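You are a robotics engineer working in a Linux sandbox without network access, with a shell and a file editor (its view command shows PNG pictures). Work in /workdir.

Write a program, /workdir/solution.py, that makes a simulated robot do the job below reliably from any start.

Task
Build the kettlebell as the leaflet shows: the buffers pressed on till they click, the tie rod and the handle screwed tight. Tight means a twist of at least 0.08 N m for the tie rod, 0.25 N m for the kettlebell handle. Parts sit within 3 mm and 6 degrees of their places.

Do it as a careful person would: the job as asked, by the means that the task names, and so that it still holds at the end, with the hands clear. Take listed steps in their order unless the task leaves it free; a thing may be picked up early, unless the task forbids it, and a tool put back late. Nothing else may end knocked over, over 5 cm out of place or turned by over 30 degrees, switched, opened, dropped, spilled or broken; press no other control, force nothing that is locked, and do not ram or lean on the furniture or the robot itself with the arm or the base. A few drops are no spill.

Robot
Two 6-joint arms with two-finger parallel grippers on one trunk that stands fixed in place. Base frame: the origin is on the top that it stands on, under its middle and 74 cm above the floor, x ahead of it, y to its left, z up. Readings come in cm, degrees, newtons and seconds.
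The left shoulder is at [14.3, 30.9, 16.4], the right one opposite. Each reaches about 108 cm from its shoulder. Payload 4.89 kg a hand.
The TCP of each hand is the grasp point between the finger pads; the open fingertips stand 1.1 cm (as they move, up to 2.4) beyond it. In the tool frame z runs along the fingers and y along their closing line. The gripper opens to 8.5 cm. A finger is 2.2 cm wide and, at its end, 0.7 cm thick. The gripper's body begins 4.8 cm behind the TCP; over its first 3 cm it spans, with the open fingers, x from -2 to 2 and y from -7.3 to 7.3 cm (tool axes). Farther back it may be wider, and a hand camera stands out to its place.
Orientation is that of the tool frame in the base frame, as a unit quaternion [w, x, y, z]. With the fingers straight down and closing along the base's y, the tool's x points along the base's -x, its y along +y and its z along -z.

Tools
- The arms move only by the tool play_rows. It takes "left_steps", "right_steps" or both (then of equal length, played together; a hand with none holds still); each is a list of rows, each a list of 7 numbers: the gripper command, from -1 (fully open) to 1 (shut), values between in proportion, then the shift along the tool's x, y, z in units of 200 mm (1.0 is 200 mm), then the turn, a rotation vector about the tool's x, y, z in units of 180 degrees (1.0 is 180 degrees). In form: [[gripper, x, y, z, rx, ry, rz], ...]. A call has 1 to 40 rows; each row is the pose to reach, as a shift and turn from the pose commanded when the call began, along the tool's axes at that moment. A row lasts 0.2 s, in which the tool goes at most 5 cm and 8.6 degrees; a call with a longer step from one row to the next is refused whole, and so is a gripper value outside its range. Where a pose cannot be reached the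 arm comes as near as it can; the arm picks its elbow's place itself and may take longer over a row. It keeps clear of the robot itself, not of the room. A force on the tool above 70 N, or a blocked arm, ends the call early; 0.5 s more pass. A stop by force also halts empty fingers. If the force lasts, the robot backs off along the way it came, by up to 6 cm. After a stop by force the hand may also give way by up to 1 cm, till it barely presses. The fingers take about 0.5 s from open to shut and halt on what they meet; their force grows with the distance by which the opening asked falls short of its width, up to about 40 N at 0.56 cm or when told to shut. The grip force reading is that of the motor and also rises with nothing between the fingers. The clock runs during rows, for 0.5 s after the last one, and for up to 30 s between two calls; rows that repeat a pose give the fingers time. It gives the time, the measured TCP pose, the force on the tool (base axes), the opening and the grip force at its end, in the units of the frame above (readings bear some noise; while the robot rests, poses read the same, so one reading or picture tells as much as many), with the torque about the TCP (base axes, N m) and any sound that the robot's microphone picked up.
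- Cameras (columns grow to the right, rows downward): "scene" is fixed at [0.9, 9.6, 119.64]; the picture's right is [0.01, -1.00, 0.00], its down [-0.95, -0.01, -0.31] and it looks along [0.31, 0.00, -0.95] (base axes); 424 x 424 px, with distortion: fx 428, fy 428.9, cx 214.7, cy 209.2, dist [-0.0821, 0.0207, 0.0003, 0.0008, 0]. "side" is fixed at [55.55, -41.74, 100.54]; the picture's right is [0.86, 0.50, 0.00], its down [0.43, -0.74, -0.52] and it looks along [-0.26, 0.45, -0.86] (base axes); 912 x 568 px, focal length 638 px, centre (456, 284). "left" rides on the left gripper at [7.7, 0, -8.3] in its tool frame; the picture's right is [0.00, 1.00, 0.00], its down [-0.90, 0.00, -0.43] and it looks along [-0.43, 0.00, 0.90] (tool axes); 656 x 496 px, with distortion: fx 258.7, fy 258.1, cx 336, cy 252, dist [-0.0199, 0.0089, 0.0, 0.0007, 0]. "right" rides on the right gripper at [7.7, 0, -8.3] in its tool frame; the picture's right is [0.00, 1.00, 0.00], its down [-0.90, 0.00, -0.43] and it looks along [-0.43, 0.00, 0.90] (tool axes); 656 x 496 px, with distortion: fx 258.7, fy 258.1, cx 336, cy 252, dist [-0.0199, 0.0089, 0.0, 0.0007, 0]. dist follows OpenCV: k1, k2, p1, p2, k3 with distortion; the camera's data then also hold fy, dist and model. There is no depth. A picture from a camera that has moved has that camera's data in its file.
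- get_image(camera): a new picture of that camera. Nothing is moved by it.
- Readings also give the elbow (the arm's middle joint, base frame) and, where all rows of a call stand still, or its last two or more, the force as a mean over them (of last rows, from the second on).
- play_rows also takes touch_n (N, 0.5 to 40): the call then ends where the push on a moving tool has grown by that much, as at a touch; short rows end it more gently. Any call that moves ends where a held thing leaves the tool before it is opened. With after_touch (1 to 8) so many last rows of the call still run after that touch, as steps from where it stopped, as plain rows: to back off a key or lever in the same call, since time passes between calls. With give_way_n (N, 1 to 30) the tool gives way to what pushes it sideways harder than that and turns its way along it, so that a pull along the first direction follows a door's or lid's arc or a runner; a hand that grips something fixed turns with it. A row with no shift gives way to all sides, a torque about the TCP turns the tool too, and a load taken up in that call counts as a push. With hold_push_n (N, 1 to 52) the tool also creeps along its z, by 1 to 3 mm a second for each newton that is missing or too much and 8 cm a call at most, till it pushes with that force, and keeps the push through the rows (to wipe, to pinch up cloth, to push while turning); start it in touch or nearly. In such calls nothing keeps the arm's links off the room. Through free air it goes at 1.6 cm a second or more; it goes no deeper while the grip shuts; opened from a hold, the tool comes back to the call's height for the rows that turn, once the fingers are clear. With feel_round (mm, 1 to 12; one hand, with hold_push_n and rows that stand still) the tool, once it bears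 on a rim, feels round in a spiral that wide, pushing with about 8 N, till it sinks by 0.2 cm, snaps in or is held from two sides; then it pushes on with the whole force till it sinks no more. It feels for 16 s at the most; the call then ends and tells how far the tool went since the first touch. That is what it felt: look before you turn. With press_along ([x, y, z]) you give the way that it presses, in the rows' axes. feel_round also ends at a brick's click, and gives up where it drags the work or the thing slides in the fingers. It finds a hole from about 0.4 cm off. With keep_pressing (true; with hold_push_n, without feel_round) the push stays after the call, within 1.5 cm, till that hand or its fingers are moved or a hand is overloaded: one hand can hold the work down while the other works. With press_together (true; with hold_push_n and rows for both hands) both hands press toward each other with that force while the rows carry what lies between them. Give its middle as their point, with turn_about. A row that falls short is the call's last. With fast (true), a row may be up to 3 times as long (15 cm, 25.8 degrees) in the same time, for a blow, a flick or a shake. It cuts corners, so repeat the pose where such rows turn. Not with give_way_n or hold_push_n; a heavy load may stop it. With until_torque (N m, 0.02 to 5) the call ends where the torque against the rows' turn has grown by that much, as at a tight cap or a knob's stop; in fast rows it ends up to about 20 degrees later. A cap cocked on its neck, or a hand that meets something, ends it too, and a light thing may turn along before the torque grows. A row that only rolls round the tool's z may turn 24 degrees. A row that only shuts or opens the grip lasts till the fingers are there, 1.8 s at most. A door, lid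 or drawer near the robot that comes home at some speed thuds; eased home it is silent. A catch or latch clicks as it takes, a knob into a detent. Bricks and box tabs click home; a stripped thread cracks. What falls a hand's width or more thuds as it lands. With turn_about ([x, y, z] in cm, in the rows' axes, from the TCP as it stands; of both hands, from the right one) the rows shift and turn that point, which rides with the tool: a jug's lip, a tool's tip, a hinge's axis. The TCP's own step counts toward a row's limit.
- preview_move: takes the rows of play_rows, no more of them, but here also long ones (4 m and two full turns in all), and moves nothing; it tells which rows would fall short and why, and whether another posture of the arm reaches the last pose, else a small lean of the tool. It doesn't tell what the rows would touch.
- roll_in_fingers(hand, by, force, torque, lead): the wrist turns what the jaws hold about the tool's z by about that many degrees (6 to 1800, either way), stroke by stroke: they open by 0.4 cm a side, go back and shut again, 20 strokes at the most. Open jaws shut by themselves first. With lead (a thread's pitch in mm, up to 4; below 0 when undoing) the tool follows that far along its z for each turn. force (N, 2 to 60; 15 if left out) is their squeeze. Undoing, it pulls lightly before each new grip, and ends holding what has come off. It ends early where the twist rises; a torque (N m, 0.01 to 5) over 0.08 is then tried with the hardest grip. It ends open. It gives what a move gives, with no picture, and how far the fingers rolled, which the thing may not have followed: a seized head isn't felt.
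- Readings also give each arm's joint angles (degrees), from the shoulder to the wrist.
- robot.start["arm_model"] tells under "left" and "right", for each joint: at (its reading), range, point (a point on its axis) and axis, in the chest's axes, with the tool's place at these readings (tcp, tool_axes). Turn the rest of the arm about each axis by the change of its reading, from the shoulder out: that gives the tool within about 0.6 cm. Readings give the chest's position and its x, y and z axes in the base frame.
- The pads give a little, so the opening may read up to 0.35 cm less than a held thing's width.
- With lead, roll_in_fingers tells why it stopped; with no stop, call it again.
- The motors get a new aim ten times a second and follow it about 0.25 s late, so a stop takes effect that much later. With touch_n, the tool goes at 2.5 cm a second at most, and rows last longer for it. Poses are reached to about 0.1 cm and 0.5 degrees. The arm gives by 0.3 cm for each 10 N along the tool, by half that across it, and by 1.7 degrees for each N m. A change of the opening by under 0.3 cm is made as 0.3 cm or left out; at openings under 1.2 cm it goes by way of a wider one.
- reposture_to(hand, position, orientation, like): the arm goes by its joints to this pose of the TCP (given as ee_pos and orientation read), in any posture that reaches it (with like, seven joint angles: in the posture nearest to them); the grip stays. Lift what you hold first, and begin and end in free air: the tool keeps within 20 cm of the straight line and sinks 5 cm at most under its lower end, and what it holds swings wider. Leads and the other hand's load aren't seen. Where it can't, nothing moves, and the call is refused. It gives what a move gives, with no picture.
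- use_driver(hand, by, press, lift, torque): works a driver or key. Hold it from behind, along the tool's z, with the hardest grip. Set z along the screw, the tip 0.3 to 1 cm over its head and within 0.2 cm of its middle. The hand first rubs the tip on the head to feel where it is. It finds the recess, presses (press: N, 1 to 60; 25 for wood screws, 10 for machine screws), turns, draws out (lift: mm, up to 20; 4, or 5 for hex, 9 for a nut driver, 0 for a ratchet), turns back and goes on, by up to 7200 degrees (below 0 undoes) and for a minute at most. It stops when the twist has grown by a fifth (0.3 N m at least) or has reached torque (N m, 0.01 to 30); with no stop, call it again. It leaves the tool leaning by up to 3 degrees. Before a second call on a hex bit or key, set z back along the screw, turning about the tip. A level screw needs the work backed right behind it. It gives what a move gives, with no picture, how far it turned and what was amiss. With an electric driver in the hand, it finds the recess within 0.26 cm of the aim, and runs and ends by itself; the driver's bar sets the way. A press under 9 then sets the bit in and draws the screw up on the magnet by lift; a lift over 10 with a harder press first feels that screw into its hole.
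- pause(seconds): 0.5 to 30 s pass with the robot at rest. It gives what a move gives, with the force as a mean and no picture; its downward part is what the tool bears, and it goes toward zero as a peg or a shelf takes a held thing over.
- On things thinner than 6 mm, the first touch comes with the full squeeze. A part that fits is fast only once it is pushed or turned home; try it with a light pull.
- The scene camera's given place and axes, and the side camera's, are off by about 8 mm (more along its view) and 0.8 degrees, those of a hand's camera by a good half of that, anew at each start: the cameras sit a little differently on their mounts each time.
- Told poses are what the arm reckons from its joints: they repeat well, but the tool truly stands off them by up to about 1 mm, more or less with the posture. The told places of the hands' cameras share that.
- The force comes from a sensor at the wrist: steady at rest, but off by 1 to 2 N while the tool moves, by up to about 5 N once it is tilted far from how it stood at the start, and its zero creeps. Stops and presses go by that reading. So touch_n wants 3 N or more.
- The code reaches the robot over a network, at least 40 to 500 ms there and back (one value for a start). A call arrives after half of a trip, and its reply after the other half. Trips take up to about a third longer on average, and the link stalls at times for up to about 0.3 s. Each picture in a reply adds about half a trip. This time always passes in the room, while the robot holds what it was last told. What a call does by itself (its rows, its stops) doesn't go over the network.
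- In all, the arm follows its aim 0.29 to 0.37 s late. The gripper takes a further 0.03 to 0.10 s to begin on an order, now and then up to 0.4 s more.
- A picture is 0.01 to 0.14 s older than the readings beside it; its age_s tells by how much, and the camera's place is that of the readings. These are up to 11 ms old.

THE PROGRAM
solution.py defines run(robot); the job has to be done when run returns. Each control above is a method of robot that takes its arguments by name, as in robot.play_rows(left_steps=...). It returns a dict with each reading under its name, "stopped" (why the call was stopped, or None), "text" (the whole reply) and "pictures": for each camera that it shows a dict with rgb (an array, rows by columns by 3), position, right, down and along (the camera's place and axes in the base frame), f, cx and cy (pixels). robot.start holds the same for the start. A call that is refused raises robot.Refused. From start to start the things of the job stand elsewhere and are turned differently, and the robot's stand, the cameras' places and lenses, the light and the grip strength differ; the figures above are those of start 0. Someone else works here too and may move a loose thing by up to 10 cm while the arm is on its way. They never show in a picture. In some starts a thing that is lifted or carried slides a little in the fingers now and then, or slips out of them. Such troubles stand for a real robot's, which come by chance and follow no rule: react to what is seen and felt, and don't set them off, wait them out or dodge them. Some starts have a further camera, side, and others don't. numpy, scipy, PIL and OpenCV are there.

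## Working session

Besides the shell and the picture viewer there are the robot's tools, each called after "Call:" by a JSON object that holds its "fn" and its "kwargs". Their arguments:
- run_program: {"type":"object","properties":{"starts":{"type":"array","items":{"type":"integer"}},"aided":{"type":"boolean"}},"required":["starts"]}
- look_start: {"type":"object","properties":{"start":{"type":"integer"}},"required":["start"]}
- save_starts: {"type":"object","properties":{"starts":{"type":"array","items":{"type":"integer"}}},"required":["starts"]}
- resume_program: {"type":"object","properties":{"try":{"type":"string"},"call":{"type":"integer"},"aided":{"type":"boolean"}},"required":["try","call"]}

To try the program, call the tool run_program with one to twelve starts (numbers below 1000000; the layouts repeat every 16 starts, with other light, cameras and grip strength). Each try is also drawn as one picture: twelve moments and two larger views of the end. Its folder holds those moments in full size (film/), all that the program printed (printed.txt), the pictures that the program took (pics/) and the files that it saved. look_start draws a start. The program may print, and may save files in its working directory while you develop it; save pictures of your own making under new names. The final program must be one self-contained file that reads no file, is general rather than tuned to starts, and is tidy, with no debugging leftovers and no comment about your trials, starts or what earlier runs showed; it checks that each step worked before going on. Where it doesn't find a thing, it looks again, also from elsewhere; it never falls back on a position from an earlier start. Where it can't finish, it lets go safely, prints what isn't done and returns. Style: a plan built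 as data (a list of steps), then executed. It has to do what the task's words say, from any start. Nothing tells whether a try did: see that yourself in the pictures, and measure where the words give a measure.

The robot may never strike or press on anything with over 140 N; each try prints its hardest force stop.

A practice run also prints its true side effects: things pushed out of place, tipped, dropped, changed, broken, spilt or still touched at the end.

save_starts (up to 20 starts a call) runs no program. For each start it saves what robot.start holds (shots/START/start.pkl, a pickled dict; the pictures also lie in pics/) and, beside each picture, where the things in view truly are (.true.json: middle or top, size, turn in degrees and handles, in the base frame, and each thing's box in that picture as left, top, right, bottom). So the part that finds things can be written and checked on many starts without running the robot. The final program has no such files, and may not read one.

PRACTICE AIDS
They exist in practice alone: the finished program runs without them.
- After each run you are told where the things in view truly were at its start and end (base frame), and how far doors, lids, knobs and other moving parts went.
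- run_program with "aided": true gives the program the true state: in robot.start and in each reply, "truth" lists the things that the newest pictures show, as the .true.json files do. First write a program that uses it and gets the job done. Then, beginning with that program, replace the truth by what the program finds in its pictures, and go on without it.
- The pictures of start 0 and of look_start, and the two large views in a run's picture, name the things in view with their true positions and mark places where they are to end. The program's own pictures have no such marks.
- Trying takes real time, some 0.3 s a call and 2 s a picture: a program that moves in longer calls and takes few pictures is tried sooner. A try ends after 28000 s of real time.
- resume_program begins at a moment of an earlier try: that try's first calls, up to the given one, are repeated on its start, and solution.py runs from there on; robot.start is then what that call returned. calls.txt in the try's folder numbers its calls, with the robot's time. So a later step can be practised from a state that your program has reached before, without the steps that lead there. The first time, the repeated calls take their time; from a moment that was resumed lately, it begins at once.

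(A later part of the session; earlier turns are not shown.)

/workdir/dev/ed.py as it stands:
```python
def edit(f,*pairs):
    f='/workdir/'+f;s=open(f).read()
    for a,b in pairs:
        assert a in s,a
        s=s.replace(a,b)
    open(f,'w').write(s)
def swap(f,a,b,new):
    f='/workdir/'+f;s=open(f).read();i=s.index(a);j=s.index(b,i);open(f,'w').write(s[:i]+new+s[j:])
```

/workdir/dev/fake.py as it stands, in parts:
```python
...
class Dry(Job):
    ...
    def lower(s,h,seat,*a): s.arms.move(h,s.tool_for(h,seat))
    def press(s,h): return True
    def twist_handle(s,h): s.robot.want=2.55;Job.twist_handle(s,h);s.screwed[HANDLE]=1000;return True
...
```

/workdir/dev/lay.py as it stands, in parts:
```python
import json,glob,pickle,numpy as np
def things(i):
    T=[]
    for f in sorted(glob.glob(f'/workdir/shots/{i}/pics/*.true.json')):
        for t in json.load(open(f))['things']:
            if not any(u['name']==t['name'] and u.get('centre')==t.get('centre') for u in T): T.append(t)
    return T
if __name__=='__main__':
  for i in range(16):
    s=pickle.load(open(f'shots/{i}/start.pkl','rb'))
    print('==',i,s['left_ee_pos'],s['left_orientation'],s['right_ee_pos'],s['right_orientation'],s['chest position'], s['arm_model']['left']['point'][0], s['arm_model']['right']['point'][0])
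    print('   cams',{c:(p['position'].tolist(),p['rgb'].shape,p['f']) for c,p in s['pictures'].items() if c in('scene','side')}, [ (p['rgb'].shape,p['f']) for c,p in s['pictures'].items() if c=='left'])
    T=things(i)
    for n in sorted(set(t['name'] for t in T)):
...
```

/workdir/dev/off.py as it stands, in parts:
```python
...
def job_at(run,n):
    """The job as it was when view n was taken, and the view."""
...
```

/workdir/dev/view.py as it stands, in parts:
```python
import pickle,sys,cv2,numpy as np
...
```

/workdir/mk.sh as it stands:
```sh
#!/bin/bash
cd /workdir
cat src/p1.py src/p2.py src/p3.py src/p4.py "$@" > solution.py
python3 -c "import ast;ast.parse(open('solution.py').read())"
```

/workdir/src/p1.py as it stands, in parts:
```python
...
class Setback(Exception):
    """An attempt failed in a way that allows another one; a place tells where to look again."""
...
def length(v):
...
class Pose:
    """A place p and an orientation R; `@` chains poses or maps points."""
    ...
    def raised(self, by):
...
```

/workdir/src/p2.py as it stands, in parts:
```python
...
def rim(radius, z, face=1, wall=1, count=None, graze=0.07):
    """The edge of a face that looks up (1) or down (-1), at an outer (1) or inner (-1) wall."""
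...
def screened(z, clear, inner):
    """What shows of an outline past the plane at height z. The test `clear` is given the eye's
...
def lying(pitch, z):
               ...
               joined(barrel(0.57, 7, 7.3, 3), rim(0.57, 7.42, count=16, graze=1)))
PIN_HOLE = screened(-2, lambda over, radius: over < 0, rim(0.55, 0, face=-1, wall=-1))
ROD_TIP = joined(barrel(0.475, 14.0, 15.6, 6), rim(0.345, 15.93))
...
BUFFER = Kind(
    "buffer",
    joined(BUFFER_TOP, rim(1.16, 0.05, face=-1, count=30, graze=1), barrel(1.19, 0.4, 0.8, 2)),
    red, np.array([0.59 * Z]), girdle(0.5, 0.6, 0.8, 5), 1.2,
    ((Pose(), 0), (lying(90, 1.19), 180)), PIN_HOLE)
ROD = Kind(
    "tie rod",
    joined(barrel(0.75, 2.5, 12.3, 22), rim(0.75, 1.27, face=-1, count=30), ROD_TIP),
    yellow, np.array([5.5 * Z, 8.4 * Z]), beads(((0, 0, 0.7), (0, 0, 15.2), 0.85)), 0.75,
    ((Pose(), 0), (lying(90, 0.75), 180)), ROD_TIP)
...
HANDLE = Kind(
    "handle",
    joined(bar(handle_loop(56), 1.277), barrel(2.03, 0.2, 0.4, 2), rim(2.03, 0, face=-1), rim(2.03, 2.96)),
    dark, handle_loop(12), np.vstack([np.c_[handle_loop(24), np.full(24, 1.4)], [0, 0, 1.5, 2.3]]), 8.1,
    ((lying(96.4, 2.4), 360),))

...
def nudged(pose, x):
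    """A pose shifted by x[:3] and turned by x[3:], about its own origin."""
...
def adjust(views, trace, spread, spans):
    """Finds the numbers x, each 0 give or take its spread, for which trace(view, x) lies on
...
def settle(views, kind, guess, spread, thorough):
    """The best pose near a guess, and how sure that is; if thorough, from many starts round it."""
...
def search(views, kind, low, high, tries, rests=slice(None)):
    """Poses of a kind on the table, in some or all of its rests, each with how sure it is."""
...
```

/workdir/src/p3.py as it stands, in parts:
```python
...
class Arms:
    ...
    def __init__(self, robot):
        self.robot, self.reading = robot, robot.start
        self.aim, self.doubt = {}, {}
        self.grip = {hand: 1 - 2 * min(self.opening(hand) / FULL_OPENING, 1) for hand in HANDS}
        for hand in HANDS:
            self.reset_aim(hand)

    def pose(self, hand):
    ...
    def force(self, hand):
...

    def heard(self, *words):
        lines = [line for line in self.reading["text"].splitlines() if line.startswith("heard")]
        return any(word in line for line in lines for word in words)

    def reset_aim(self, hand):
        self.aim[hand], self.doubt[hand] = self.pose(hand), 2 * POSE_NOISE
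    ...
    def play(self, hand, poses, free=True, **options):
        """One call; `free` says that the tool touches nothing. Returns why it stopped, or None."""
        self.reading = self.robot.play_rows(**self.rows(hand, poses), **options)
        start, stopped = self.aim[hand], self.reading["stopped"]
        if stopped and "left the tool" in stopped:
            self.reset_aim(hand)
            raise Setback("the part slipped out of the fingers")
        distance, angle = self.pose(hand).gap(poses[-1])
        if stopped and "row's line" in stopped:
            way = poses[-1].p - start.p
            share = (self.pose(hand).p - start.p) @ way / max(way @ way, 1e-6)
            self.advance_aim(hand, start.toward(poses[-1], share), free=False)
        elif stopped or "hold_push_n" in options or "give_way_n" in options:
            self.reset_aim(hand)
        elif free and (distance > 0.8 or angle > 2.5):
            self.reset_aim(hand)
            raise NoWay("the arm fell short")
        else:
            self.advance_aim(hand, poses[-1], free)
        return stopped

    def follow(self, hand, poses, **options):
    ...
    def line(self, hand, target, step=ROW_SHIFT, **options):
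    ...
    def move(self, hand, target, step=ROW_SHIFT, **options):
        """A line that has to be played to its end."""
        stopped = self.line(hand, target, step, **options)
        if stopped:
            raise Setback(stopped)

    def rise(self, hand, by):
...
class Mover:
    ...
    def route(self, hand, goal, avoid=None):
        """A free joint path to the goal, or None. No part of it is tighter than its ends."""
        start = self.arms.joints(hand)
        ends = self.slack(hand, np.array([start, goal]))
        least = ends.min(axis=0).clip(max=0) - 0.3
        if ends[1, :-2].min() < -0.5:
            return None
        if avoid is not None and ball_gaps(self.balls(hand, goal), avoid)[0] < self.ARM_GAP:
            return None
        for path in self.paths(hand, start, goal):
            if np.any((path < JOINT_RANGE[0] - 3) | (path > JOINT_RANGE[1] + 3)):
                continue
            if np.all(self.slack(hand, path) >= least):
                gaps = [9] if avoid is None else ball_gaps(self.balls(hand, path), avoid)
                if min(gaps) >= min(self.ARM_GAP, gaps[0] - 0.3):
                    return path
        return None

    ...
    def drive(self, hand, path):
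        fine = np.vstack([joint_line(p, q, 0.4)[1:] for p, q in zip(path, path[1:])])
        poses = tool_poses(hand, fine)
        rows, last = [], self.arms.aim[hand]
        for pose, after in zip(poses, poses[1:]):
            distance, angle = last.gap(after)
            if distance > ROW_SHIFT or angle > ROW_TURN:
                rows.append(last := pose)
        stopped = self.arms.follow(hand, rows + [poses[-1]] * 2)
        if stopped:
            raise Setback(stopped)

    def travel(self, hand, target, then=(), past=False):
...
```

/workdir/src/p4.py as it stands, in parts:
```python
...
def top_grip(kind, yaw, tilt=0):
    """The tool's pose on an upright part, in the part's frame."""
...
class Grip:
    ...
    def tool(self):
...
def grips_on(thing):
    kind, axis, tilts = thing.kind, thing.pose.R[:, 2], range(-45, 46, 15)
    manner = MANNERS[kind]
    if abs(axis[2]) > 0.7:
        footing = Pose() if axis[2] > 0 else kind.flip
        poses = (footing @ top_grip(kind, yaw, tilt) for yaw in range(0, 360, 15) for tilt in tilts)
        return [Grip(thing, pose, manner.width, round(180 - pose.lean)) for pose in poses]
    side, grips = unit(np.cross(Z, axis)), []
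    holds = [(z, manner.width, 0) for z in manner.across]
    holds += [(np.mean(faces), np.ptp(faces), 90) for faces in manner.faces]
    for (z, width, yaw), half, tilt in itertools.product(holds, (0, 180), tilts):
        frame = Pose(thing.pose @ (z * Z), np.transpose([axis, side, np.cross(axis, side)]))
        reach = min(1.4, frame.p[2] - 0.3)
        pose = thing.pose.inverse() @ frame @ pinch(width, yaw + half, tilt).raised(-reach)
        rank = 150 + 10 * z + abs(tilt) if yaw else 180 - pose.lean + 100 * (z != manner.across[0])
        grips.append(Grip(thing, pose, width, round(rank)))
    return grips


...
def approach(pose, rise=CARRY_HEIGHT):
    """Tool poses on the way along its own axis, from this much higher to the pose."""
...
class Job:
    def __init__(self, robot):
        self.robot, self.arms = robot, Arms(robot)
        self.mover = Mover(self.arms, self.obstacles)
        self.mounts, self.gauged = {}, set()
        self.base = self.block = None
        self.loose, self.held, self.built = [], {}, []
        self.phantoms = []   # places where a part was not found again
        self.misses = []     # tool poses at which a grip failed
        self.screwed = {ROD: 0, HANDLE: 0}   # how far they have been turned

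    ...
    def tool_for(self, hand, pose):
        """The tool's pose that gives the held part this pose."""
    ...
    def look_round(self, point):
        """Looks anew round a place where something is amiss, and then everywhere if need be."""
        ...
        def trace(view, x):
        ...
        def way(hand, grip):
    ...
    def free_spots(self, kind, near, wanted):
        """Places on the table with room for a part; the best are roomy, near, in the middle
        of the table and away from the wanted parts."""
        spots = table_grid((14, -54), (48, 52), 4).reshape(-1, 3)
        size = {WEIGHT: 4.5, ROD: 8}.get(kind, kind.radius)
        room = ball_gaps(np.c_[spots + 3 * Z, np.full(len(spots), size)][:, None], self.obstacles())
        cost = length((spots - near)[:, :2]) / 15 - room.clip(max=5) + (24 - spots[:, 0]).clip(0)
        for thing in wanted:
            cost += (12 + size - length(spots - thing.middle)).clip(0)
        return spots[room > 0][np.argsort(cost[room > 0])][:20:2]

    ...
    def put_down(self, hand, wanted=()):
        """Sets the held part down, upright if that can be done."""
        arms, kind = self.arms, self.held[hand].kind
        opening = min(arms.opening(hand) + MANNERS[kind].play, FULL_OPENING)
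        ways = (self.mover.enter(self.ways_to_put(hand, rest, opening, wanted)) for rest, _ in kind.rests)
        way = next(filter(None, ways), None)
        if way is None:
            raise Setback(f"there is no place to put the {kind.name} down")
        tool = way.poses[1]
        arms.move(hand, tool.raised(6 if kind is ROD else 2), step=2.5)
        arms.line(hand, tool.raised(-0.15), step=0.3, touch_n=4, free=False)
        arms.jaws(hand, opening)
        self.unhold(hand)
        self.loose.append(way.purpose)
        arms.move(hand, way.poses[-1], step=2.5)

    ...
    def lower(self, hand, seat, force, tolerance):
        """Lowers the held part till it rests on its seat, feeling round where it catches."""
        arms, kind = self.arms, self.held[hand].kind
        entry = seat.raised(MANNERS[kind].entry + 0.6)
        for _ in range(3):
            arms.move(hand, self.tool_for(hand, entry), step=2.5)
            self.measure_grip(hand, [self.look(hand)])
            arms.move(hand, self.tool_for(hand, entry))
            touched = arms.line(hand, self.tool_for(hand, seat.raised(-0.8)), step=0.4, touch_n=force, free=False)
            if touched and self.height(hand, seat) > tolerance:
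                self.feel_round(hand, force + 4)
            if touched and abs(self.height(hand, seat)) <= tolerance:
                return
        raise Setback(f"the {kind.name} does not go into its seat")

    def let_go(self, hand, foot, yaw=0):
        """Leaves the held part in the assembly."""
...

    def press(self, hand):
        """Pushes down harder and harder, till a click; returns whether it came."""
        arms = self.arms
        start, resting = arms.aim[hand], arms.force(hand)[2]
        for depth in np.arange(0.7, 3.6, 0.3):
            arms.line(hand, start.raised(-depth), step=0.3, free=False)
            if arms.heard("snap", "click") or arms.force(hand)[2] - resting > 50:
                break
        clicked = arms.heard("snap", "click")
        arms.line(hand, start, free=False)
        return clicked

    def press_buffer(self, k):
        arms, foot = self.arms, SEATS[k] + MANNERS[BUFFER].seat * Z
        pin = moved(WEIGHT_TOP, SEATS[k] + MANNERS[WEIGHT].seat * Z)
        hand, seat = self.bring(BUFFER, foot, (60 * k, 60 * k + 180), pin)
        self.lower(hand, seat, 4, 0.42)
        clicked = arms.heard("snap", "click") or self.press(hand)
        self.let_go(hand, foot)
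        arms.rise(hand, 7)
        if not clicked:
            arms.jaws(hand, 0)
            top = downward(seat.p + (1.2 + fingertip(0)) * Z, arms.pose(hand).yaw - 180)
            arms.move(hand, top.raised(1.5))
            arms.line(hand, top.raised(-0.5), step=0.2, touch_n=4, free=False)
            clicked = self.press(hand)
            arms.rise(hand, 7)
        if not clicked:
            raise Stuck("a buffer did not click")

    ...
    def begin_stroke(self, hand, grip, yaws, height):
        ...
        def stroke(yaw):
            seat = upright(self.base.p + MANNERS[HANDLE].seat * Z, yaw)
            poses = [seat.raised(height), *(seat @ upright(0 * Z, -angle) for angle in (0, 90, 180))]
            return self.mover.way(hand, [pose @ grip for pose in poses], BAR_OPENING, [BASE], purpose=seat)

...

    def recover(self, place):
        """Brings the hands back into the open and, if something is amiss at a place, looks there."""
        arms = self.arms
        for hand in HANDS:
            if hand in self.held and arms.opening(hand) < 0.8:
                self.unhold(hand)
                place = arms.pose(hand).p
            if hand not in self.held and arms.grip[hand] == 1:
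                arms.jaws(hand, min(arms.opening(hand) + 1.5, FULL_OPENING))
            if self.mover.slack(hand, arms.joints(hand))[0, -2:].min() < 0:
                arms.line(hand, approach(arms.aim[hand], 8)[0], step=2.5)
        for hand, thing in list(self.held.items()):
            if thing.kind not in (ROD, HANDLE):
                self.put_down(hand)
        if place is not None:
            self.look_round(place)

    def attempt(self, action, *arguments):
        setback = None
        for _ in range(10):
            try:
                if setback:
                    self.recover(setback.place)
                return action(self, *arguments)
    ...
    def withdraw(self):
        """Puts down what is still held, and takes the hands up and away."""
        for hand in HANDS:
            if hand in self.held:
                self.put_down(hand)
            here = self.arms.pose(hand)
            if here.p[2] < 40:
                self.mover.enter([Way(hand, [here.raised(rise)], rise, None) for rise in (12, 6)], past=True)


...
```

View /workdir/dev/a.png

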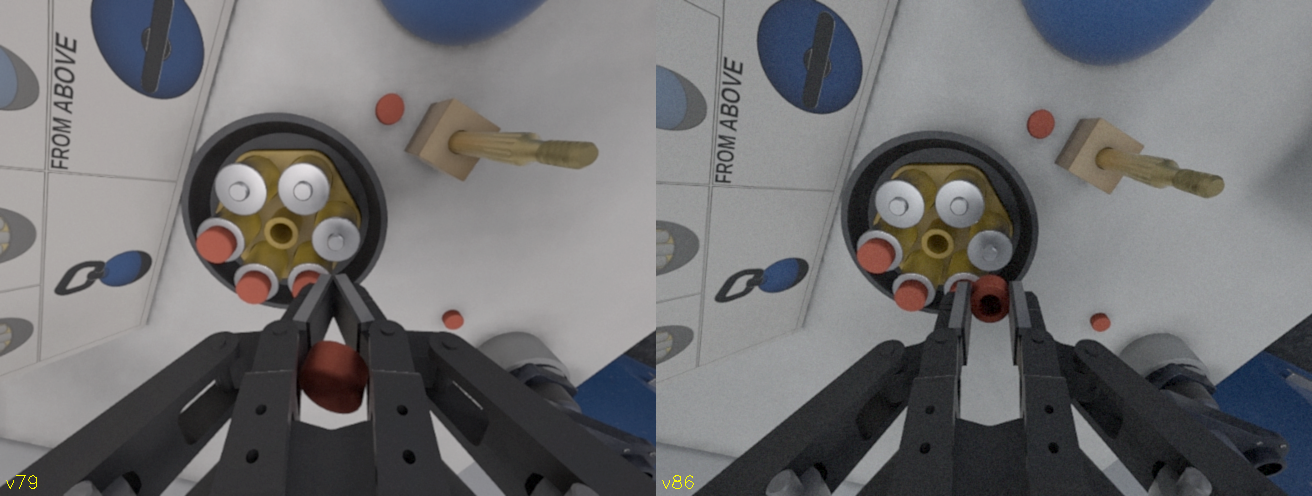

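```bash
cd /workdir && awk '/===== g/{f=1} f{print; n++} n>42{exit}' runs/022_start2/log.txt | cut -c1-200; grep -B6 "===== g" runs/022_start2/log.txt | cut -c1-160; cat > dev/v2.py <<'EOF'
from off import *
for r in (0.5,0.55,0.58,0.6,0.62,0.65):
    o=screened(-2, lambda over, radius: over < 0, rim(r, 0, face=-1, wall=-1));out=[]
    for n,c in ((81,(33.1,13.7,0)),(82,(33.1,13.7,0)),(83,(33.1,13.7,0)),(84,(33.1,13.7,0)),(85,(33.1,13.7,0)),(90,(37.9,10.1,0)),(91,(37.9,10.1,0))):
        job,v=job_at('022_start2',n)
        p,s=settle([v],BUFFER,Pose(c)@BUFFER.flip,(1,1,0,0,0,0),False)
        _,cn=adjust([v],lambda view,x:view.trace(o,nudged(p,x)),(0.05,0.05,0,0,0,0),(2,1.5));out.append(f'{s:.2f}:{cn[0,1]}/{cn[0,0]}')
    print(r,*out)
EOF
cd dev; python3 v2.py
```

```text
===== g () call 637
> withdraw 
  > put_down left
    #638 t1402 L 6r  [38.24  9.52 13.48] y118.8 l1.6 w2.24 F[ -5.1 -17.    5.5] T[-0.31  0.12 -0.08]  
    #640 t1403 L 5r  [38.18  9.44 13.16] y118.9 l2.5 w2.24 F[-1.5 -9.5  7.6] T[-0.16 -0.11 -0.05] stopped in row 3 (left hand): the force on the tool passed its limit a 
    ! Setback stopped in row 3 (left hand): the force on the tool passed its limit at 110 N (the readings are from after the stop); the commanded pose is now the measured one
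  ! Setback stopped in row 3 (left hand): the force on the tool passed its limit at 110 N (the readings are from after the stop); the commanded pose is now the measured one
> recover None
  > put_down left
    #641 t1406 L 2r  [37.94 10.09 13.68] y120.0 l1.1 w2.24 F[ 0.3 -1.  -0.4] T[0.14 0.05 0.01]  
    #643 t1407 L 5r  [37.95  9.86 13.2 ] y120.0 l1.6 w2.37 F[-0.4 -2.7  1.5] T[ 0.25 -0.01  0.02] stopped in row 3 (left hand): the force on the tool passed its limit a 
    ! Setback stopped in row 3 (left hand): the force on the tool passed its limit at 125 N (the readings are from after the stop); the commanded pose is now the measured one
  ! Setback stopped in row 3 (left hand): the force on the tool passed its limit at 125 N (the readings are from after the stop); the commanded pose is now the measured one
> recover None
  > put_down left
    #644 t1410 L 2r  [38.04 10.15 13.86] y120.0 l0.9 w2.37 F[ 0.5 -0.8 -0.4] T[0.11 0.07 0.01]  
    #646 t1412 L 5r  [38.14 10.05 13.15] y120.0 l1.5 w2.37 F[0.7 0.4 5.6] T[0.09 0.07 0.02] stopped in row 3 (left hand): the force on the tool passed its limit a 
    ! Setback stopped in row 3 (left hand): the force on the tool passed its limit at 100 N (the readings are from after the stop); the commanded pose is now the measured one
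  ! Setback stopped in row 3 (left hand): the force on the tool passed its limit at 100 N (the readings are from after the stop); the commanded pose is now the measured one
> recover None
  > put_down left
    #647 t1414 L 2r  [37.93 10.05 13.65] y120.0 l1.2 w2.37 F[ 0.2 -1.  -0.3] T[0.14 0.04 0.02]  
    #649 t1416 L 5r  [38.01  9.94 13.15] y119.9 l1.6 w2.37 F[-0.2 -1.1  3.8] T[0.08 0.02 0.02] stopped in row 3 (left hand): the force on the tool passed its limit a 
    ! Setback stopped in row 3 (left hand): the force on the tool passed its limit at 84 N (the readings are from after the stop); the commanded pose is now the measured one
  ! Setback stopped in row 3 (left hand): the force on the tool passed its limit at 84 N (the readings are from after the stop); the commanded pose is now the measured one
> recover None
  > put_down left
    #650 t1419 L 2r  [37.92 10.08 13.64] y120.0 l1.2 w2.37 F[ 0.  -1.2 -0.3] T[0.16 0.   0.01]  
    #652 t1420 L 5r  [37.91 10.09 13.16] y120.0 l1.1 w2.37 F[ 0.5 -0.8  1.2] T[0.13 0.11 0.02] stopped in row 2 (left hand): the force on the tool passed its limit a 
    ! Setback stopped in row 2 (left hand): the force on the tool passed its limit at 70 N (the readings are from after the stop); the commanded pose is now the measured one
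  ! Setback stopped in row 2 (left hand): the force on the tool passed its limit at 70 N (the readings are from after the stop); the commanded pose is now the measured one
> recover None
  > put_down left
    #653 t1423 L 2r  [37.93 10.07 13.68] y120.0 l1.0 w2.37 F[ 0.4 -0.9 -0.1] T[0.12 0.07 0.01]  
    #655 t1424 L 5r  [38.09  9.93 13.15] y119.9 l1.8 w2.37 F[ 0.8 -1.8  1.7] T[0.22 0.09 0.03] stopped in row 3 (left hand): the force on the tool passed its limit a 
    ! Setback stopped in row 3 (left hand): the force on the tool passed its limit at 108 N (the readings are from after the stop); the commanded pose is now the measured one
  ! Setback stopped in row 3 (left hand): the force on the tool passed its limit at 108 N (the readings are from after the stop); the commanded pose is now the measured one
> recover None
  > put_down left
    #656 t1427 L 2r  [37.87 10.08 13.66] y120.0 l0.8 w2.37 F[ 0.6 -0.9 -0.4] T[0.12 0.09 0.02]  
    #658 t1428 L 5r  [37.87 10.08 13.16] y120.0 l0.7 w2.37 F[-1.2 -1.6  2.2] T[0.13 0.02 0.02] stopped in row 2 (left hand): the force on the tool passed its limit a 
    ! Setback stopped in row 2 (left hand): the force on the tool passed its limit at 72 N (the readings are from after the stop); the commanded pose is now the measured one
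  ! Setback stopped in row 2 (left hand): the force on the tool passed its limit at 72 N (the readings are from after the stop); the commanded pose is now the measured one
    =  buffer<[ 0.04 -0.    2.7 ] yaw -119.9 lean 179.0> (0.0s)
  #635 t1379 L 2r  [30.88 -8.72 13.2 ] y116.7 l1.0 w2.21 F[ 0.1 -1.   0. ] T[0.13 0.04 0.01]  
  #636 t1381 L 7r {'touch_n': 4} [30.88 -8.73 12.79] y116.7 l1.0 w2.21 F[ 0.4 -0.6  0.9] T[0.08 0.06 0.03] stopped in row 3 (left hand): the force on the tool c
  #637 t1398 L 2r {'hold_push_n': 8, 'feel_round': 4} [30.93 -8.73 12.79] y118.0 l0.9 w2.21 F[-2.2  0.9  8.1] T[0.09 0.16 0.  ]  
     TEXT left joints allow a turn about the tool's z of: [340.0, 0.0] | the left tool went since the first touch: [0.05, 0.01, 0.0] | head pan, tilt: [-8.5, 63
  ! Setback the buffer does not go into its seat
===== g () call 637
0.5 0.81:0/16 0.81:3/16 0.81:6/16 0.81:4/18 0.76:6/18 0.81:5/18 0.71:7/18
0.55 0.81:13/16 0.81:9/16 0.81:12/16 0.81:7/18 0.76:7/18 0.81:6/18 0.71:8/18
0.58 0.81:16/16 0.81:13/16 0.81:15/16 0.81:10/18 0.76:9/18 0.81:11/18 0.71:10/18
0.6 0.81:16/16 0.81:14/16 0.81:16/16 0.81:15/18 0.76:18/18 0.81:17/18 0.71:18/18
0.62 0.81:16/16 0.81:16/16 0.81:16/16 0.81:18/18 0.76:18/18 0.81:18/18 0.71:18/18
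0.65 0.81:17/17 0.81:17/17 0.81:17/17 0.81:18/18 0.76:13/18 0.81:18/18 0.71:10/18
```

```bash
cd /workdir && for s in 1 2 5 6; do echo "## $s"; awk '/> lower/{k=($0 ~ / 9\.3 /)} k&&/^ *#/&&!/LOOK/{print} /let_go/{k=0; if(b)print ""} ' runs/022_start$s/log.txt | grep -v "^$" | sed -E 's/ t[0-9]+ / /; s/ y-?[0-9.]+ l[0-9.]+//; s/ T\[[^]]*\]//; s/stopped in row.*much/TOUCH/; s/\[ *-?[0-9.]+ +-?[0-9.]+ +([0-9.]+) *\] w/\1 w/; s/ +/ /g; s/\{.touch_n.: 4\}/t4/; s/\{.hold_push.*\}/FEEL/' | awk '/ 3r /{printf "\n"; next} {printf "%s |", $0}' | cut -c1-520 | head -7; done
```

```text
## 1

 #263 L 2r 13.28 w2.31 F[-0.2 -0.3 -0.5]  | #264 L 7r t4 12.11 w2.31 F[0.1 0. 1.1] TOUCH  | #265 L 4r 12.08 w2.31 F[-2.7 -0.9 17. ]  |

 #268 L 2r 11.7 w2.31 F[-2.5 0.9 30.3]  |
 #270 L 2r 11.7 w2.31 F[-5.6 2.7 45.1]  |
 #272 L 2r 12.09 w2.31 F[ 0.8 -0.8 -1.2]  |
 #298 L 2r 13.23 w2.39 F[ 0.3 -0.1 -0.2]  | #299 L 7r t4 12.49 w2.39 F[-0.3 -0.7 0.3] TOUCH  | #300 L 2r FEEL 12.1 w2.39 F[-1.2 -1.1 6.5]  | #301 L 4r 11.97 w2.39 F[-5.1 0. 22.3] ['heard: snap'] | #302 L 2r 11.96 w2.39 F[-0.9 -1.7 4. ]  |
## 2

 #279 R 2r 13.25 w2.39 F[0.4 0.3 0.9]  | #280 R 7r t4 12.4 w2.39 F[-0.4 0.1 -0.5] stopped in row 5 (right hand): the force on the tool changed by as muc  | #281 R 2r FEEL 12.05 w2.39 F[-1.9 2.4 8.7]  | #282 R 4r 11.92 w2.39 F[-4.8 -0.4 20.9] ['heard: snap'] | #283 R 2r 11.92 w2.39 F[0.3 2.3 3.2]  |
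 #301 R 2r 13.18 w2.37 F[0.5 0.2 0.1]  | #302 R 7r t4 12.44 w2.37 F[0.8 0.4 1.1] stopped in row 4 (right hand): the force on the tool changed by as muc  | #303 R 2r FEEL 12.04 w2.37 F[-0.5 -1.3 8.6]  | #304 R 4r 11.91 w2.37 F[-3.2 -1.5 21.1] ['heard: snap'] | #305 R 2r 11.92 w2.31 F[-0.2 -0.6 6.8]  |
 #326 L 2r 13.33 w2.37 F[ 0.3 -0.5 -0.5]  | #327 L 7r t4 12.45 w2.37 F[-0.5 -1.1 -1. ] TOUCH  | #328 L 2r FEEL 12. w2.37 F[-0.4 0.4 7.6]  | #329 L 4r 11.89 w2.37 F[-1.7 2.3 20. ] ['heard: snap'] | #330 L 2r 11.89 w2.37 F[-0.9 -0.4 5.4]  |
 #380 L 2r 13.28 w2.13 F[ 0. -0.4 0.3]  | #381 L 7r t4 12.56 w2.37 F[ 0.1 -0.6 0.8] TOUCH  | #382 L 2r FEEL 12.56 w2.39 F[1.8 1.1 6.7]  | #383 L 2r 12.85 w2.39 F[ 0.4 -0.5 -0.5]  | #385 L 2r 13.06 w2.39 F[ 0.9 -0.7 -0.5]  | #386 L 7r t4 12.57 w2.39 F[ 0.4 -0.8 0.6] TOUCH  | #387 L 2r FEEL 12.57 w2.39 F[1.4 2.9 9.7]  | #388 L 2r 12.74 w2.39 F[ 0.6 -0.6 -0.5]  | #390 L 2r 12.96 w2.39 F[ 0.6 -0.7 -0.6]  | #391 L 7r t4 12.58 w2.39 F[ 0.2 -0.8 0.8] TOUCH  | #392 L 2r FEEL 12.58 w2.39 F[1.3 2.9 9.8]  | #393 L 5r 20.14 w2
 #415 L 2r 13.3 w2.08 F[ 0.1 -0.2 0.4]  | #416 L 7r t4 12.59 w2.31 F[ 0.9 -0.2 1. ] TOUCH  | #417 L 2r FEEL 12.59 w2.31 F[-2.7 -0.7 7.5]  | #418 L 2r 12.95 w2.31 F[ 0.5 -0.5 -0.2]  | #420 L 2r 13.03 w2.31 F[ 0.3 -0.9 -0.7]  | #421 L 7r t4 12.58 w2.31 F[ 0.2 -0.5 0.7] TOUCH  | #422 L 2r FEEL 12.58 w2.31 F[-2.1 0.3 9.2]  | #423 L 2r 12.86 w2.31 F[ 0.1 -0.5 -0.4]  | #425 L 2r 13. w2.31 F[ 0.3 -0.2 -0.4]  | #426 L 7r t4 12.56 w2.31 F[ 0.5 -0.4 0.8] TOUCH  | #427 L 2r FEEL 12.56 w2.31 F[ 1. -1.2 9.9]  | #428 L 5r 20.21 
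 #450 L 2r 13.43 w1.95 F[ 0.6 -0.3 0.5]  | #451 L 7r t4 12.7 w2.21 F[ 0.4 -0.4 0.8] TOUCH  | #452 L 2r FEEL 12.71 w2.21 F[-1.6 -1. 7.1]  | #453 L 2r 13.07 w2.21 F[ 0. -0.1 -0.2]  | #455 L 2r 13.16 w2.21 F[ 0.1 -0.9 -0.3]  | #456 L 7r t4 12.68 w2.21 F[ 0.4 -0.9 0.5] TOUCH  | #457 L 2r FEEL 12.68 w2.21 F[-1.4 1.4 9.9]  | #458 L 2r 12.92 w2.21 F[ 0.6 -0.3 -0.1]  | #460 L 2r 13.14 w2.21 F[ 0.7 -0.6 -0.6]  | #461 L 7r t4 12.7 w2.21 F[ 0.4 -0.2 0.9] TOUCH  | #462 L 2r FEEL 12.7 w2.21 F[-2.2 -1.2 9.4]  | #463 L 5r 20.34 w
## 5

 #226 L 2r 13.26 w2.32 F[-0.3 -0.3 0.3]  | #227 L 7r t4 12.51 w2.32 F[-0.4 -1.1 0.7] TOUCH  | #228 L 2r FEEL 12.12 w2.32 F[0.1 0.2 8. ]  | #229 L 4r 12.02 w2.32 F[-3. 2. 22.5] ['heard: snap'] | #230 L 2r 12.03 w2.32 F[-1.7 -1.6 5.9]  |
 #249 L 2r 13.13 w2.4 F[-0.3 -0.3 0.4]  | #250 L 7r t4 12.4 w2.4 F[-0.8 0.2 0.7] TOUCH  | #251 L 2r FEEL 12. w2.4 F[-2.1 0.8 8.3]  | #252 L 4r 11.9 w2.4 F[-2.7 3.6 20.8] ['heard: snap'] | #253 L 2r 11.9 w2.4 F[-1.2 1.2 5.8]  |
 #273 R 2r 13.27 w2.4 F[-0.5 -0.6 -0.6]  | #274 R 7r t4 12.48 w2.4 F[-0.7 -1.3 -0.1] stopped in row 4 (right hand): the force on the tool changed by as muc  | #275 R 2r FEEL 12.07 w2.4 F[-1.6 -2.7 8.3]  | #276 R 4r 11.95 w2.4 F[-2.3 -4.8 22.6] ['heard: snap'] | #277 R 2r 11.95 w2.4 F[-1.1 -0.7 5.7]  |
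 #296 L 2r 13.24 w2.37 F[-0.4 -0.4 0.2]  | #297 L 7r t4 12.33 w2.37 F[-0.2 0. -0.1] TOUCH  | #298 L 4r 12.07 w2.37 F[-0.7 0.4 7.9]  |

 #301 L 2r 12.28 w2.37 F[-0.7 -0.3 -4.6]  |
## 6

 #303 L 2r 13.3 w2.41 F[-0.2 -1. -0.3]  | #304 L 7r t4 12.42 w2.38 F[-0.9 -0.3 -0.4] TOUCH  | #305 L 2r FEEL 12.1 w2.38 F[-1.5 -2.2 5.9]  | #306 L 4r 11.93 w2.38 F[-4.7 -1.6 18.5] ['heard: snap'] | #307 L 2r 11.94 w2.38 F[-1.4 -2.7 1.4]  |
 #344 L 2r 13.17 w2.38 F[-0.1 -0.6 -0.3]  | #345 L 7r t4 12.38 w2.38 F[-0.3 -1. 0.5] TOUCH  | #346 L 2r FEEL 11.99 w2.38 F[0.3 1.9 7.7]  | #347 L 4r 11.87 w2.38 F[-3.5 4.2 22. ] ['heard: snap'] | #348 L 2r 11.87 w2.38 F[1.4 1. 4.3]  |
 #368 L 2r 13.22 w2.38 F[-0.2 -0.2 0.1]  | #369 L 7r t4 12.34 w2.38 F[ 0.3 -0.5 -0.8] TOUCH  | #370 L 4r 12.06 w2.38 F[-0.1 0. 7.6]  |
 #372 L 2r 12.28 w2.38 F[-0.3 -0.6 -5.5]  |
 #406 L 2r 13.31 w2.38 F[0.5 0.1 0. ]  | #407 L 7r t4 12.55 w2.38 F[-0.2 -0.4 0.2] TOUCH  | #408 L 2r FEEL 12.13 w2.3 F[ 0.6 -0.8 7. ]  | #409 L 4r 11.98 w2.3 F[-3. 1.9 21.7] ['heard: snap'] | #410 L 2r 11.98 w2.3 F[ 1.8 -1.9 4.6]  |
 #445 R 2r 13.34 w2.41 F[0.2 0.8 0.7]  | #446 R 7r t4 12.12 w2.41 F[0.4 1.1 1.2] stopped in row 6 (right hand): the force on the tool changed by as muc  | #447 R 4r 12.05 w2.41 F[-1.3 -3.3 18.9]  |
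```

```bash
cd /workdir && grep -A14 "> press" runs/022_start1/log.txt | head -16 | cut -c1-170; grep -h -A12 "> press" runs/0{19,22}_start*/log.txt | grep snap | sed -E 's/.*L |.*R //; s/T\[.*//' | awk '{printf "%s %s; ", $1, $NF}'
```

```text
> press left
  #265 t460 L 4r  [40.89  7.   12.08] y135.4 l0.8 w2.31 F[-2.7 -0.9 17. ] T[0.03 0.07 0.02]  
  #266 t462 L 3r  [40.91  6.96 12.06] y135.3 l1.0 w2.31 F[-2.2  0.5 23.8] T[0.05 0.02 0.  ]  
  #267 t463 L 3r  [40.93  6.96 11.79] y135.3 l0.9 w2.31 F[-1.2  0.5 24. ] T[0.01 0.01 0.01]  
  #268 t465 L 2r  [40.95  6.97 11.7 ] y135.3 l0.8 w2.31 F[-2.5  0.9 30.3] T[ 0.13  0.02 -0.01]  
  #269 t466 L 3r  [40.95  6.97 11.7 ] y135.3 l0.8 w2.31 F[-4.1  2.1 37.9] T[ 0.2   0.15 -0.01]  
  #270 t467 L 2r  [40.96  6.97 11.7 ] y135.3 l0.7 w2.31 F[-5.6  2.7 45.1] T[0.26 0.2  0.03]  
  #271 t469 L 3r  [40.96  6.96 11.69] y135.3 l0.7 w2.31 F[-7.3  3.8 52.6] T[0.3  0.24 0.01]  
  #272 t470 L 2r  [40.83  7.01 12.09] y135.4 l0.6 w2.31 F[ 0.8 -0.8 -1.2] T[0.02 0.02 0.01]  
  = False  (0.0s)
> let_go left [4.1 0.  9.3]
  #273 t471 L 2r  [40.83  7.01 12.09] y135.4 l0.5 w3.4 F[ 0.1  0.  -0.4] T[0.   0.01 0.  ]  
#274 t473 L 4r  [40.82  7.03 19.15] y135.4 l0.5 w3.4 F[-0.3 -0.4 -0.6] T[ 0.06 -0.05 -0.01]  
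#275 t474 L 2r  [40.82  7.02 19.14] y135.4 l0.6 w0.0 F[-0.5 -0.3 -0.7] T[ 0.04 -0.07 -0.01]  
#276 t476 L 3r  [40.93  7.02 14.34] y135.4 l0.2 w0.0 F[ 0.2 -0.1 -0.2] T[0.01 0.02 0.02]  
--
4r 21.6]; 3r ]; 4r 21.3]; 4r 22.1]; 3r ]; 3r 24.8]; 4r 22.8]; 4r 22.8]; 3r 22.4]; 4r 15.4]; 4r 21.3]; 3r 20.5]; 3r 10.8]; 4r 20.7]; 4r 21.7]; 3r 13.8]; 4r 16.6]; 4r 19.7]; 3r ]; 4r 19.9]; 3r 30.5]; 4r 22.3]; 3r 20.8]; 4r 15.7]; 4r 21.4]; 4r 20.5]; 4r 20.9]; 4r 21.1]; 4r ]; 4r 22.5]; 4r 20.8]; 4r 22.6]; 3r 20.7]; 3r 25.4]; 4r 21.5]; 4r 18.5]; 4r ]; 3r 13.1]; 4r 21.7]; 3r 22.1]; 3r ]; 
```

```bash
cd /workdir && sed -n '/#263 t/,/#264 t/p;/#275 t/,/===== /p' runs/022_start1/log.txt | cut -c1-200; grep -n "^ *26[4-9]\|^ *27[0-9]" runs/022_start1/calls.txt | cut -c1-200 | head -20
```

```text
  #263 t457 L 2r  [40.87  6.98 13.28] y135.3 l0.5 w2.31 F[-0.2 -0.3 -0.5] T[ 0.05 -0.04  0.01]  
  #264 t459 L 7r {'touch_n': 4} [40.88  7.   12.11] y135.3 l0.5 w2.31 F[0.1 0.  1.1] T[ 0.   -0.03  0.01] stopped in row 5 (left hand): the force on the tool changed by as much 
#275 t474 L 2r  [40.82  7.02 19.14] y135.4 l0.6 w0.0 F[-0.5 -0.3 -0.7] T[ 0.04 -0.07 -0.01]  
#276 t476 L 3r  [40.93  7.02 14.34] y135.4 l0.2 w0.0 F[ 0.2 -0.1 -0.2] T[0.01 0.02 0.02]  
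#277 t478 L 11r {'touch_n': 4} [40.91  7.01 13.02] y135.4 l0.1 w0.0 F[0.1 0.  0.3] T[-0.01 -0.02  0.01] stopped in row 9 (left hand): the force on the tool changed by as much 
> press left
  #278 t480 L 4r  [40.96  6.97 13.  ] y135.4 l0.0 w0.0 F[-3.7  2.1 17.7] T[0.06 0.05 0.  ]  
  #279 t481 L 3r  [41.    6.95 12.97] y135.3 l0.1 w0.0 F[-5.   2.5 25.1] T[0.09 0.12 0.01]  
  #280 t483 L 3r  [40.98  6.97 12.87] y135.3 l0.1 w0.0 F[-5.9  3.6 30.5] T[0.18 0.22 0.02]  ['heard: snap']
  #281 t484 L 2r  [40.92  6.99 12.97] y135.3 l0.1 w0.0 F[-0.1 -0.2 -0.2] T[ 0.04 -0.03  0.02]  
  = True  (0.0s)
#282 t486 L 4r  [40.92  7.03 20.  ] y135.3 l0.1 w0.0 F[-0.2 -0.3 -0.7] T[ 0.05 -0.03  0.01]  
===== press_buffer (1,) call 282
264:264 458.8 s play_rows
265:265 460.4 s play_rows
266:266 461.8 s play_rows
267:267 463.3 s play_rows
268:268 464.6 s play_rows
269:269 466.0 s play_rows
270:270 467.2 s play_rows
271:271 468.6 s play_rows
272:272 469.8 s play_rows
273:273 471.2 s play_rows
274:274 473.0 s play_rows
275:275 474.4 s play_rows
276:276 475.8 s play_rows
277:277 478.3 s play_rows
278:278 479.9 s play_rows
279:279 481.3 s play_rows
```

```bash
cd /workdir/dev && cat > _e.py <<'EOF'
from ed import *
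edit('src/p2.py',('rim(0.55, 0, face=-1, wall=-1))','rim(0.62, 0, face=-1, wall=-1))'),
('''    ((lying(96.4, 2.4), 360),))''','''    ((lying(96.4, 2.4), 360), (Pose(), 180)))'''))
edit('src/p3.py',
('''        self.aim, self.doubt = {}, {}
''','''        self.aim, self.doubt, self.clicks = {}, {}, 0
'''),
('''    def heard(self, *words):
        lines = [line for line in self.reading["text"].splitlines() if line.startswith("heard")]
        return any(word in line for line in lines for word in words)

''',''),
('''        start, stopped = self.aim[hand], self.reading["stopped"]
''','''        start, stopped = self.aim[hand], self.reading["stopped"]
        self.clicks += bool(re.search(r"heard.*(snap|click)", self.reading["text"]))
'''),
('''        stopped = self.line(hand, target, step, **options)
        if stopped:
            raise Setback(stopped)
''','''        if self.line(hand, target, step, **options):
            raise Setback("the hand met something", self.pose(hand).p)
'''),
('''        stopped = self.arms.follow(hand, rows + [poses[-1]] * 2)
        if stopped:
            raise Setback(stopped)
''','''        if self.arms.follow(hand, rows + [poses[-1]] * 2):
            raise Setback("the arm met something", self.arms.pose(hand).p)
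'''),
('''        least = ends.min(axis=0).clip(max=0) - 0.3
''','''        least = ends.min(axis=0).clip(max=0) - 0.3
        least[-2] = max(least[-2], -self.THING_GAP - 0.3)
'''))
edit('src/p4.py',
('for angle in (0, 90, 180))]','for angle in (0, 90, 177))]'),
('''        poses = (footing @ top_grip(kind, yaw, tilt) for yaw in range(0, 360, 15) for tilt in tilts)
''','''        yaws = range(0, 360, 180 if kind is HANDLE else 15)
        poses = (footing @ top_grip(kind, yaw, tilt) for yaw in yaws for tilt in tilts)
'''),
('''        arms.move(hand, tool.raised(6 if kind is ROD else 2), step=2.5)
''','''        arms.move(hand, tool.raised(6 if kind is ROD else 2), step=2, touch_n=8)
'''),
('''            arms.move(hand, self.tool_for(hand, entry), step=2.5)
''','''            arms.move(hand, self.tool_for(hand, entry), step=2, touch_n=8)
'''),
('''    def press(self, hand):
        """Pushes down harder and harder, till a click; returns whether it came."""
        arms = self.arms
        start, resting = arms.aim[hand], arms.force(hand)[2]
        for depth in np.arange(0.7, 3.6, 0.3):
            arms.line(hand, start.raised(-depth), step=0.3, free=False)
            if arms.heard("snap", "click") or arms.force(hand)[2] - resting > 50:
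                break
        clicked = arms.heard("snap", "click")
        arms.line(hand, start, free=False)
        return clicked
''','''    def press(self, hand, most):
        """Pushes down harder and harder, till a click or up to this force."""
        arms = self.arms
        start, resting = arms.aim[hand], arms.force(hand)[2]
        for depth in np.arange(0.7, 3.6, 0.3):
            if arms.clicks or arms.force(hand)[2] - resting > most:
                break
            arms.line(hand, start.raised(-depth), step=0.3, free=False)
        arms.line(hand, start, free=False)
'''),
('''        self.lower(hand, seat, 4, 0.42)
        clicked = arms.heard("snap", "click") or self.press(hand)
        self.let_go(hand, foot)
        arms.rise(hand, 7)
        if not clicked:
''','''        arms.clicks = 0
        self.lower(hand, seat, 4, 0.42)
        self.press(hand, 28)
        self.let_go(hand, foot)
        arms.rise(hand, 7)
        if not arms.clicks:
'''),
('''            clicked = self.press(hand)
            arms.rise(hand, 7)
        if not clicked:
''','''            self.press(hand, 54)
            arms.rise(hand, 7)
        if not arms.clicks:
'''),
('''    def recover(self, place):
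        """Brings the hands back into the open and, if something is amiss at a place, looks there."""
        arms = self.arms
''','''    def back_out(self):
        """Brings the hands back into the open; returns where a part was lost, if one was."""
        arms, place = self.arms, None
'''),
('''                arms.line(hand, approach(arms.aim[hand], 8)[0], step=2.5)
        for hand, thing in list(self.held.items()):
            if thing.kind not in (ROD, HANDLE):
                self.put_down(hand)
        if place is not None:
            self.look_round(place)
''','''                arms.line(hand, approach(arms.aim[hand], 8)[0], step=2.5)
        return place

    def recover(self, place):
        """Clears the hands and, if something is amiss at a place, looks there."""
        lost_at = self.back_out()
        place = place if lost_at is None else lost_at
        for hand, thing in list(self.held.items()):
            if thing.kind not in (ROD, HANDLE):
                self.put_down(hand)
        if place is not None:
            self.look_round(place)
'''),
('''        """Puts down what is still held, and takes the hands up and away."""
''','''        """Puts down what is still held, and takes the hands up and away."""
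        self.back_out()
'''))
edit('dev/fake.py',("def press(s,h): return True","def press(s,h,m): s.arms.clicks=1"))
EOF
python3 _e.py; python3 resume.py 022_start2 "press_buffer \(3"; sed -n 330,333p ../runs/022_start2/calls.txt
```

```text
try 022_start2 call 332 ===== press_buffer (3,) call 332

330 599.6 s play_rows
331 601.3 s play_rows
332 602.9 s play_rows
333 605.8 s play_rows
```

```bash
cd /workdir/dev && cat > _e.py <<'EOF'
from ed import *
edit('src/p4.py',
('''        arms.move(hand, tool.raised(6 if kind is ROD else 2), step=2, touch_n=8)
''','''        if arms.line(hand, tool.raised(6 if kind is ROD else 2), step=2, touch_n=8):
            self.phantoms.append(way.purpose.middle)
            raise Setback(f"there is no room for the {kind.name}", way.purpose.middle)
'''),
('''        for thing in wanted:
            cost += (12 + size - length(spots - thing.middle)).clip(0)
''','''        for place in (*self.phantoms, *(thing.middle for thing in wanted)):
            cost += (12 + size - length(spots - place)).clip(0)
'''),
('''   # places where a part was not found again''','''   # places where things were not as they had seemed'''))
EOF
python3 _e.py; python3 resume.py 022_start2 "press_buffer \(3"
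```

```text
try 022_start2 call 332 ===== press_buffer (3,) call 332
```

Call:
{"fn": "resume_program", "kwargs": {"try": "022_start2", "call": 332}}

```text
start 2: the program ran to its end; ended at 666 s after 39 calls; force stops 0; side effects: none; picture: runs/023_start2/film.png
truly, at the start (base frame, cm): kettlebell base middle [34.6, -6.9, 3.3], turned -93.0 degrees; weight carrier middle [32.8, 16.5, 2.8], turned 108.0 degrees; steel weight middle [29.1, 36.5, 3.8], turned -127.0 degrees; steel weight middle [13.9, 27.8, 3.8], turned 76.0 degrees; steel weight middle [21.3, 24.0, 3.8], turned -135.0 degrees; steel weight middle [20.1, -1.6, 3.8], turned 68.0 degrees; steel weight middle [23.0, 42.5, 3.8], turned 79.0 degrees; steel weight middle [43.9, 46.9, 3.8], turned 1.0 degrees; top shell middle [32.2, -32.0, 5.0], turned 93.0 degrees; rubber buffer middle [14.1, 5.9, 0.6], turned 112.0 degrees; rubber buffer middle [23.0, 5.8, 0.6], turned 180.0 degrees; rubber buffer middle [12.3, -13.7, 0.6], turned -140.0 degrees; rubber buffer middle [11.5, -2.4, 0.6], turned 10.0 degrees; rubber buffer middle [4.8, -23.3, 0.6], turned 127.0 degrees; rubber buffer middle [30.8, -18.6, 0.6], turned 83.0 degrees; tie rod middle [25.5, -18.5, 8.2], turned -90.0 degrees
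truly, at the end (base frame, cm): kettlebell base middle [34.6, -6.9, 3.3], turned -93.0 degrees; weight carrier middle [34.6, -6.9, 5.2], turned 87.0 degrees; steel weight middle [31.2, -4.7, 6.2], turned -65.0 degrees; steel weight middle [31.0, -8.7, 6.2], turned -48.0 degrees; steel weight middle [34.8, -2.8, 6.2], turned -133.0 degrees; steel weight middle [38.2, -5.0, 6.2], turned 7.0 degrees; steel weight middle [34.4, -11.0, 6.2], turned 64.0 degrees; steel weight middle [38.1, -9.1, 6.2], turned -16.0 degrees; top shell middle [32.2, -32.0, 5.0], turned 93.0 degrees; rubber buffer middle [31.9, -12.6, 6.2], turned -84.0 degrees; rubber buffer middle [38.2, -5.0, 9.9], turned -124.0 degrees; rubber buffer middle [34.8, -2.8, 9.9], turned -80.0 degrees; rubber buffer middle [11.5, -2.4, 0.6], turned 10.0 degrees; rubber buffer middle [31.2, -4.7, 9.9], turned -180.0 degrees; rubber buffer middle [30.8, -18.6, 0.6], turned 83.0 degrees; tie rod middle [25.5, -18.5, 8.2], turned -90.0 degrees
Stopped: a buffer did not click. Not done: press buffer 4 on its weight; press buffer 5 on its weight; press buffer 6 on its weight; stand the tie rod in the carrier; screw the tie rod tight; put on the top shell; start the handle on the thread; screw the handle tight; take the hands clear
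calls 39 cpu 1
```

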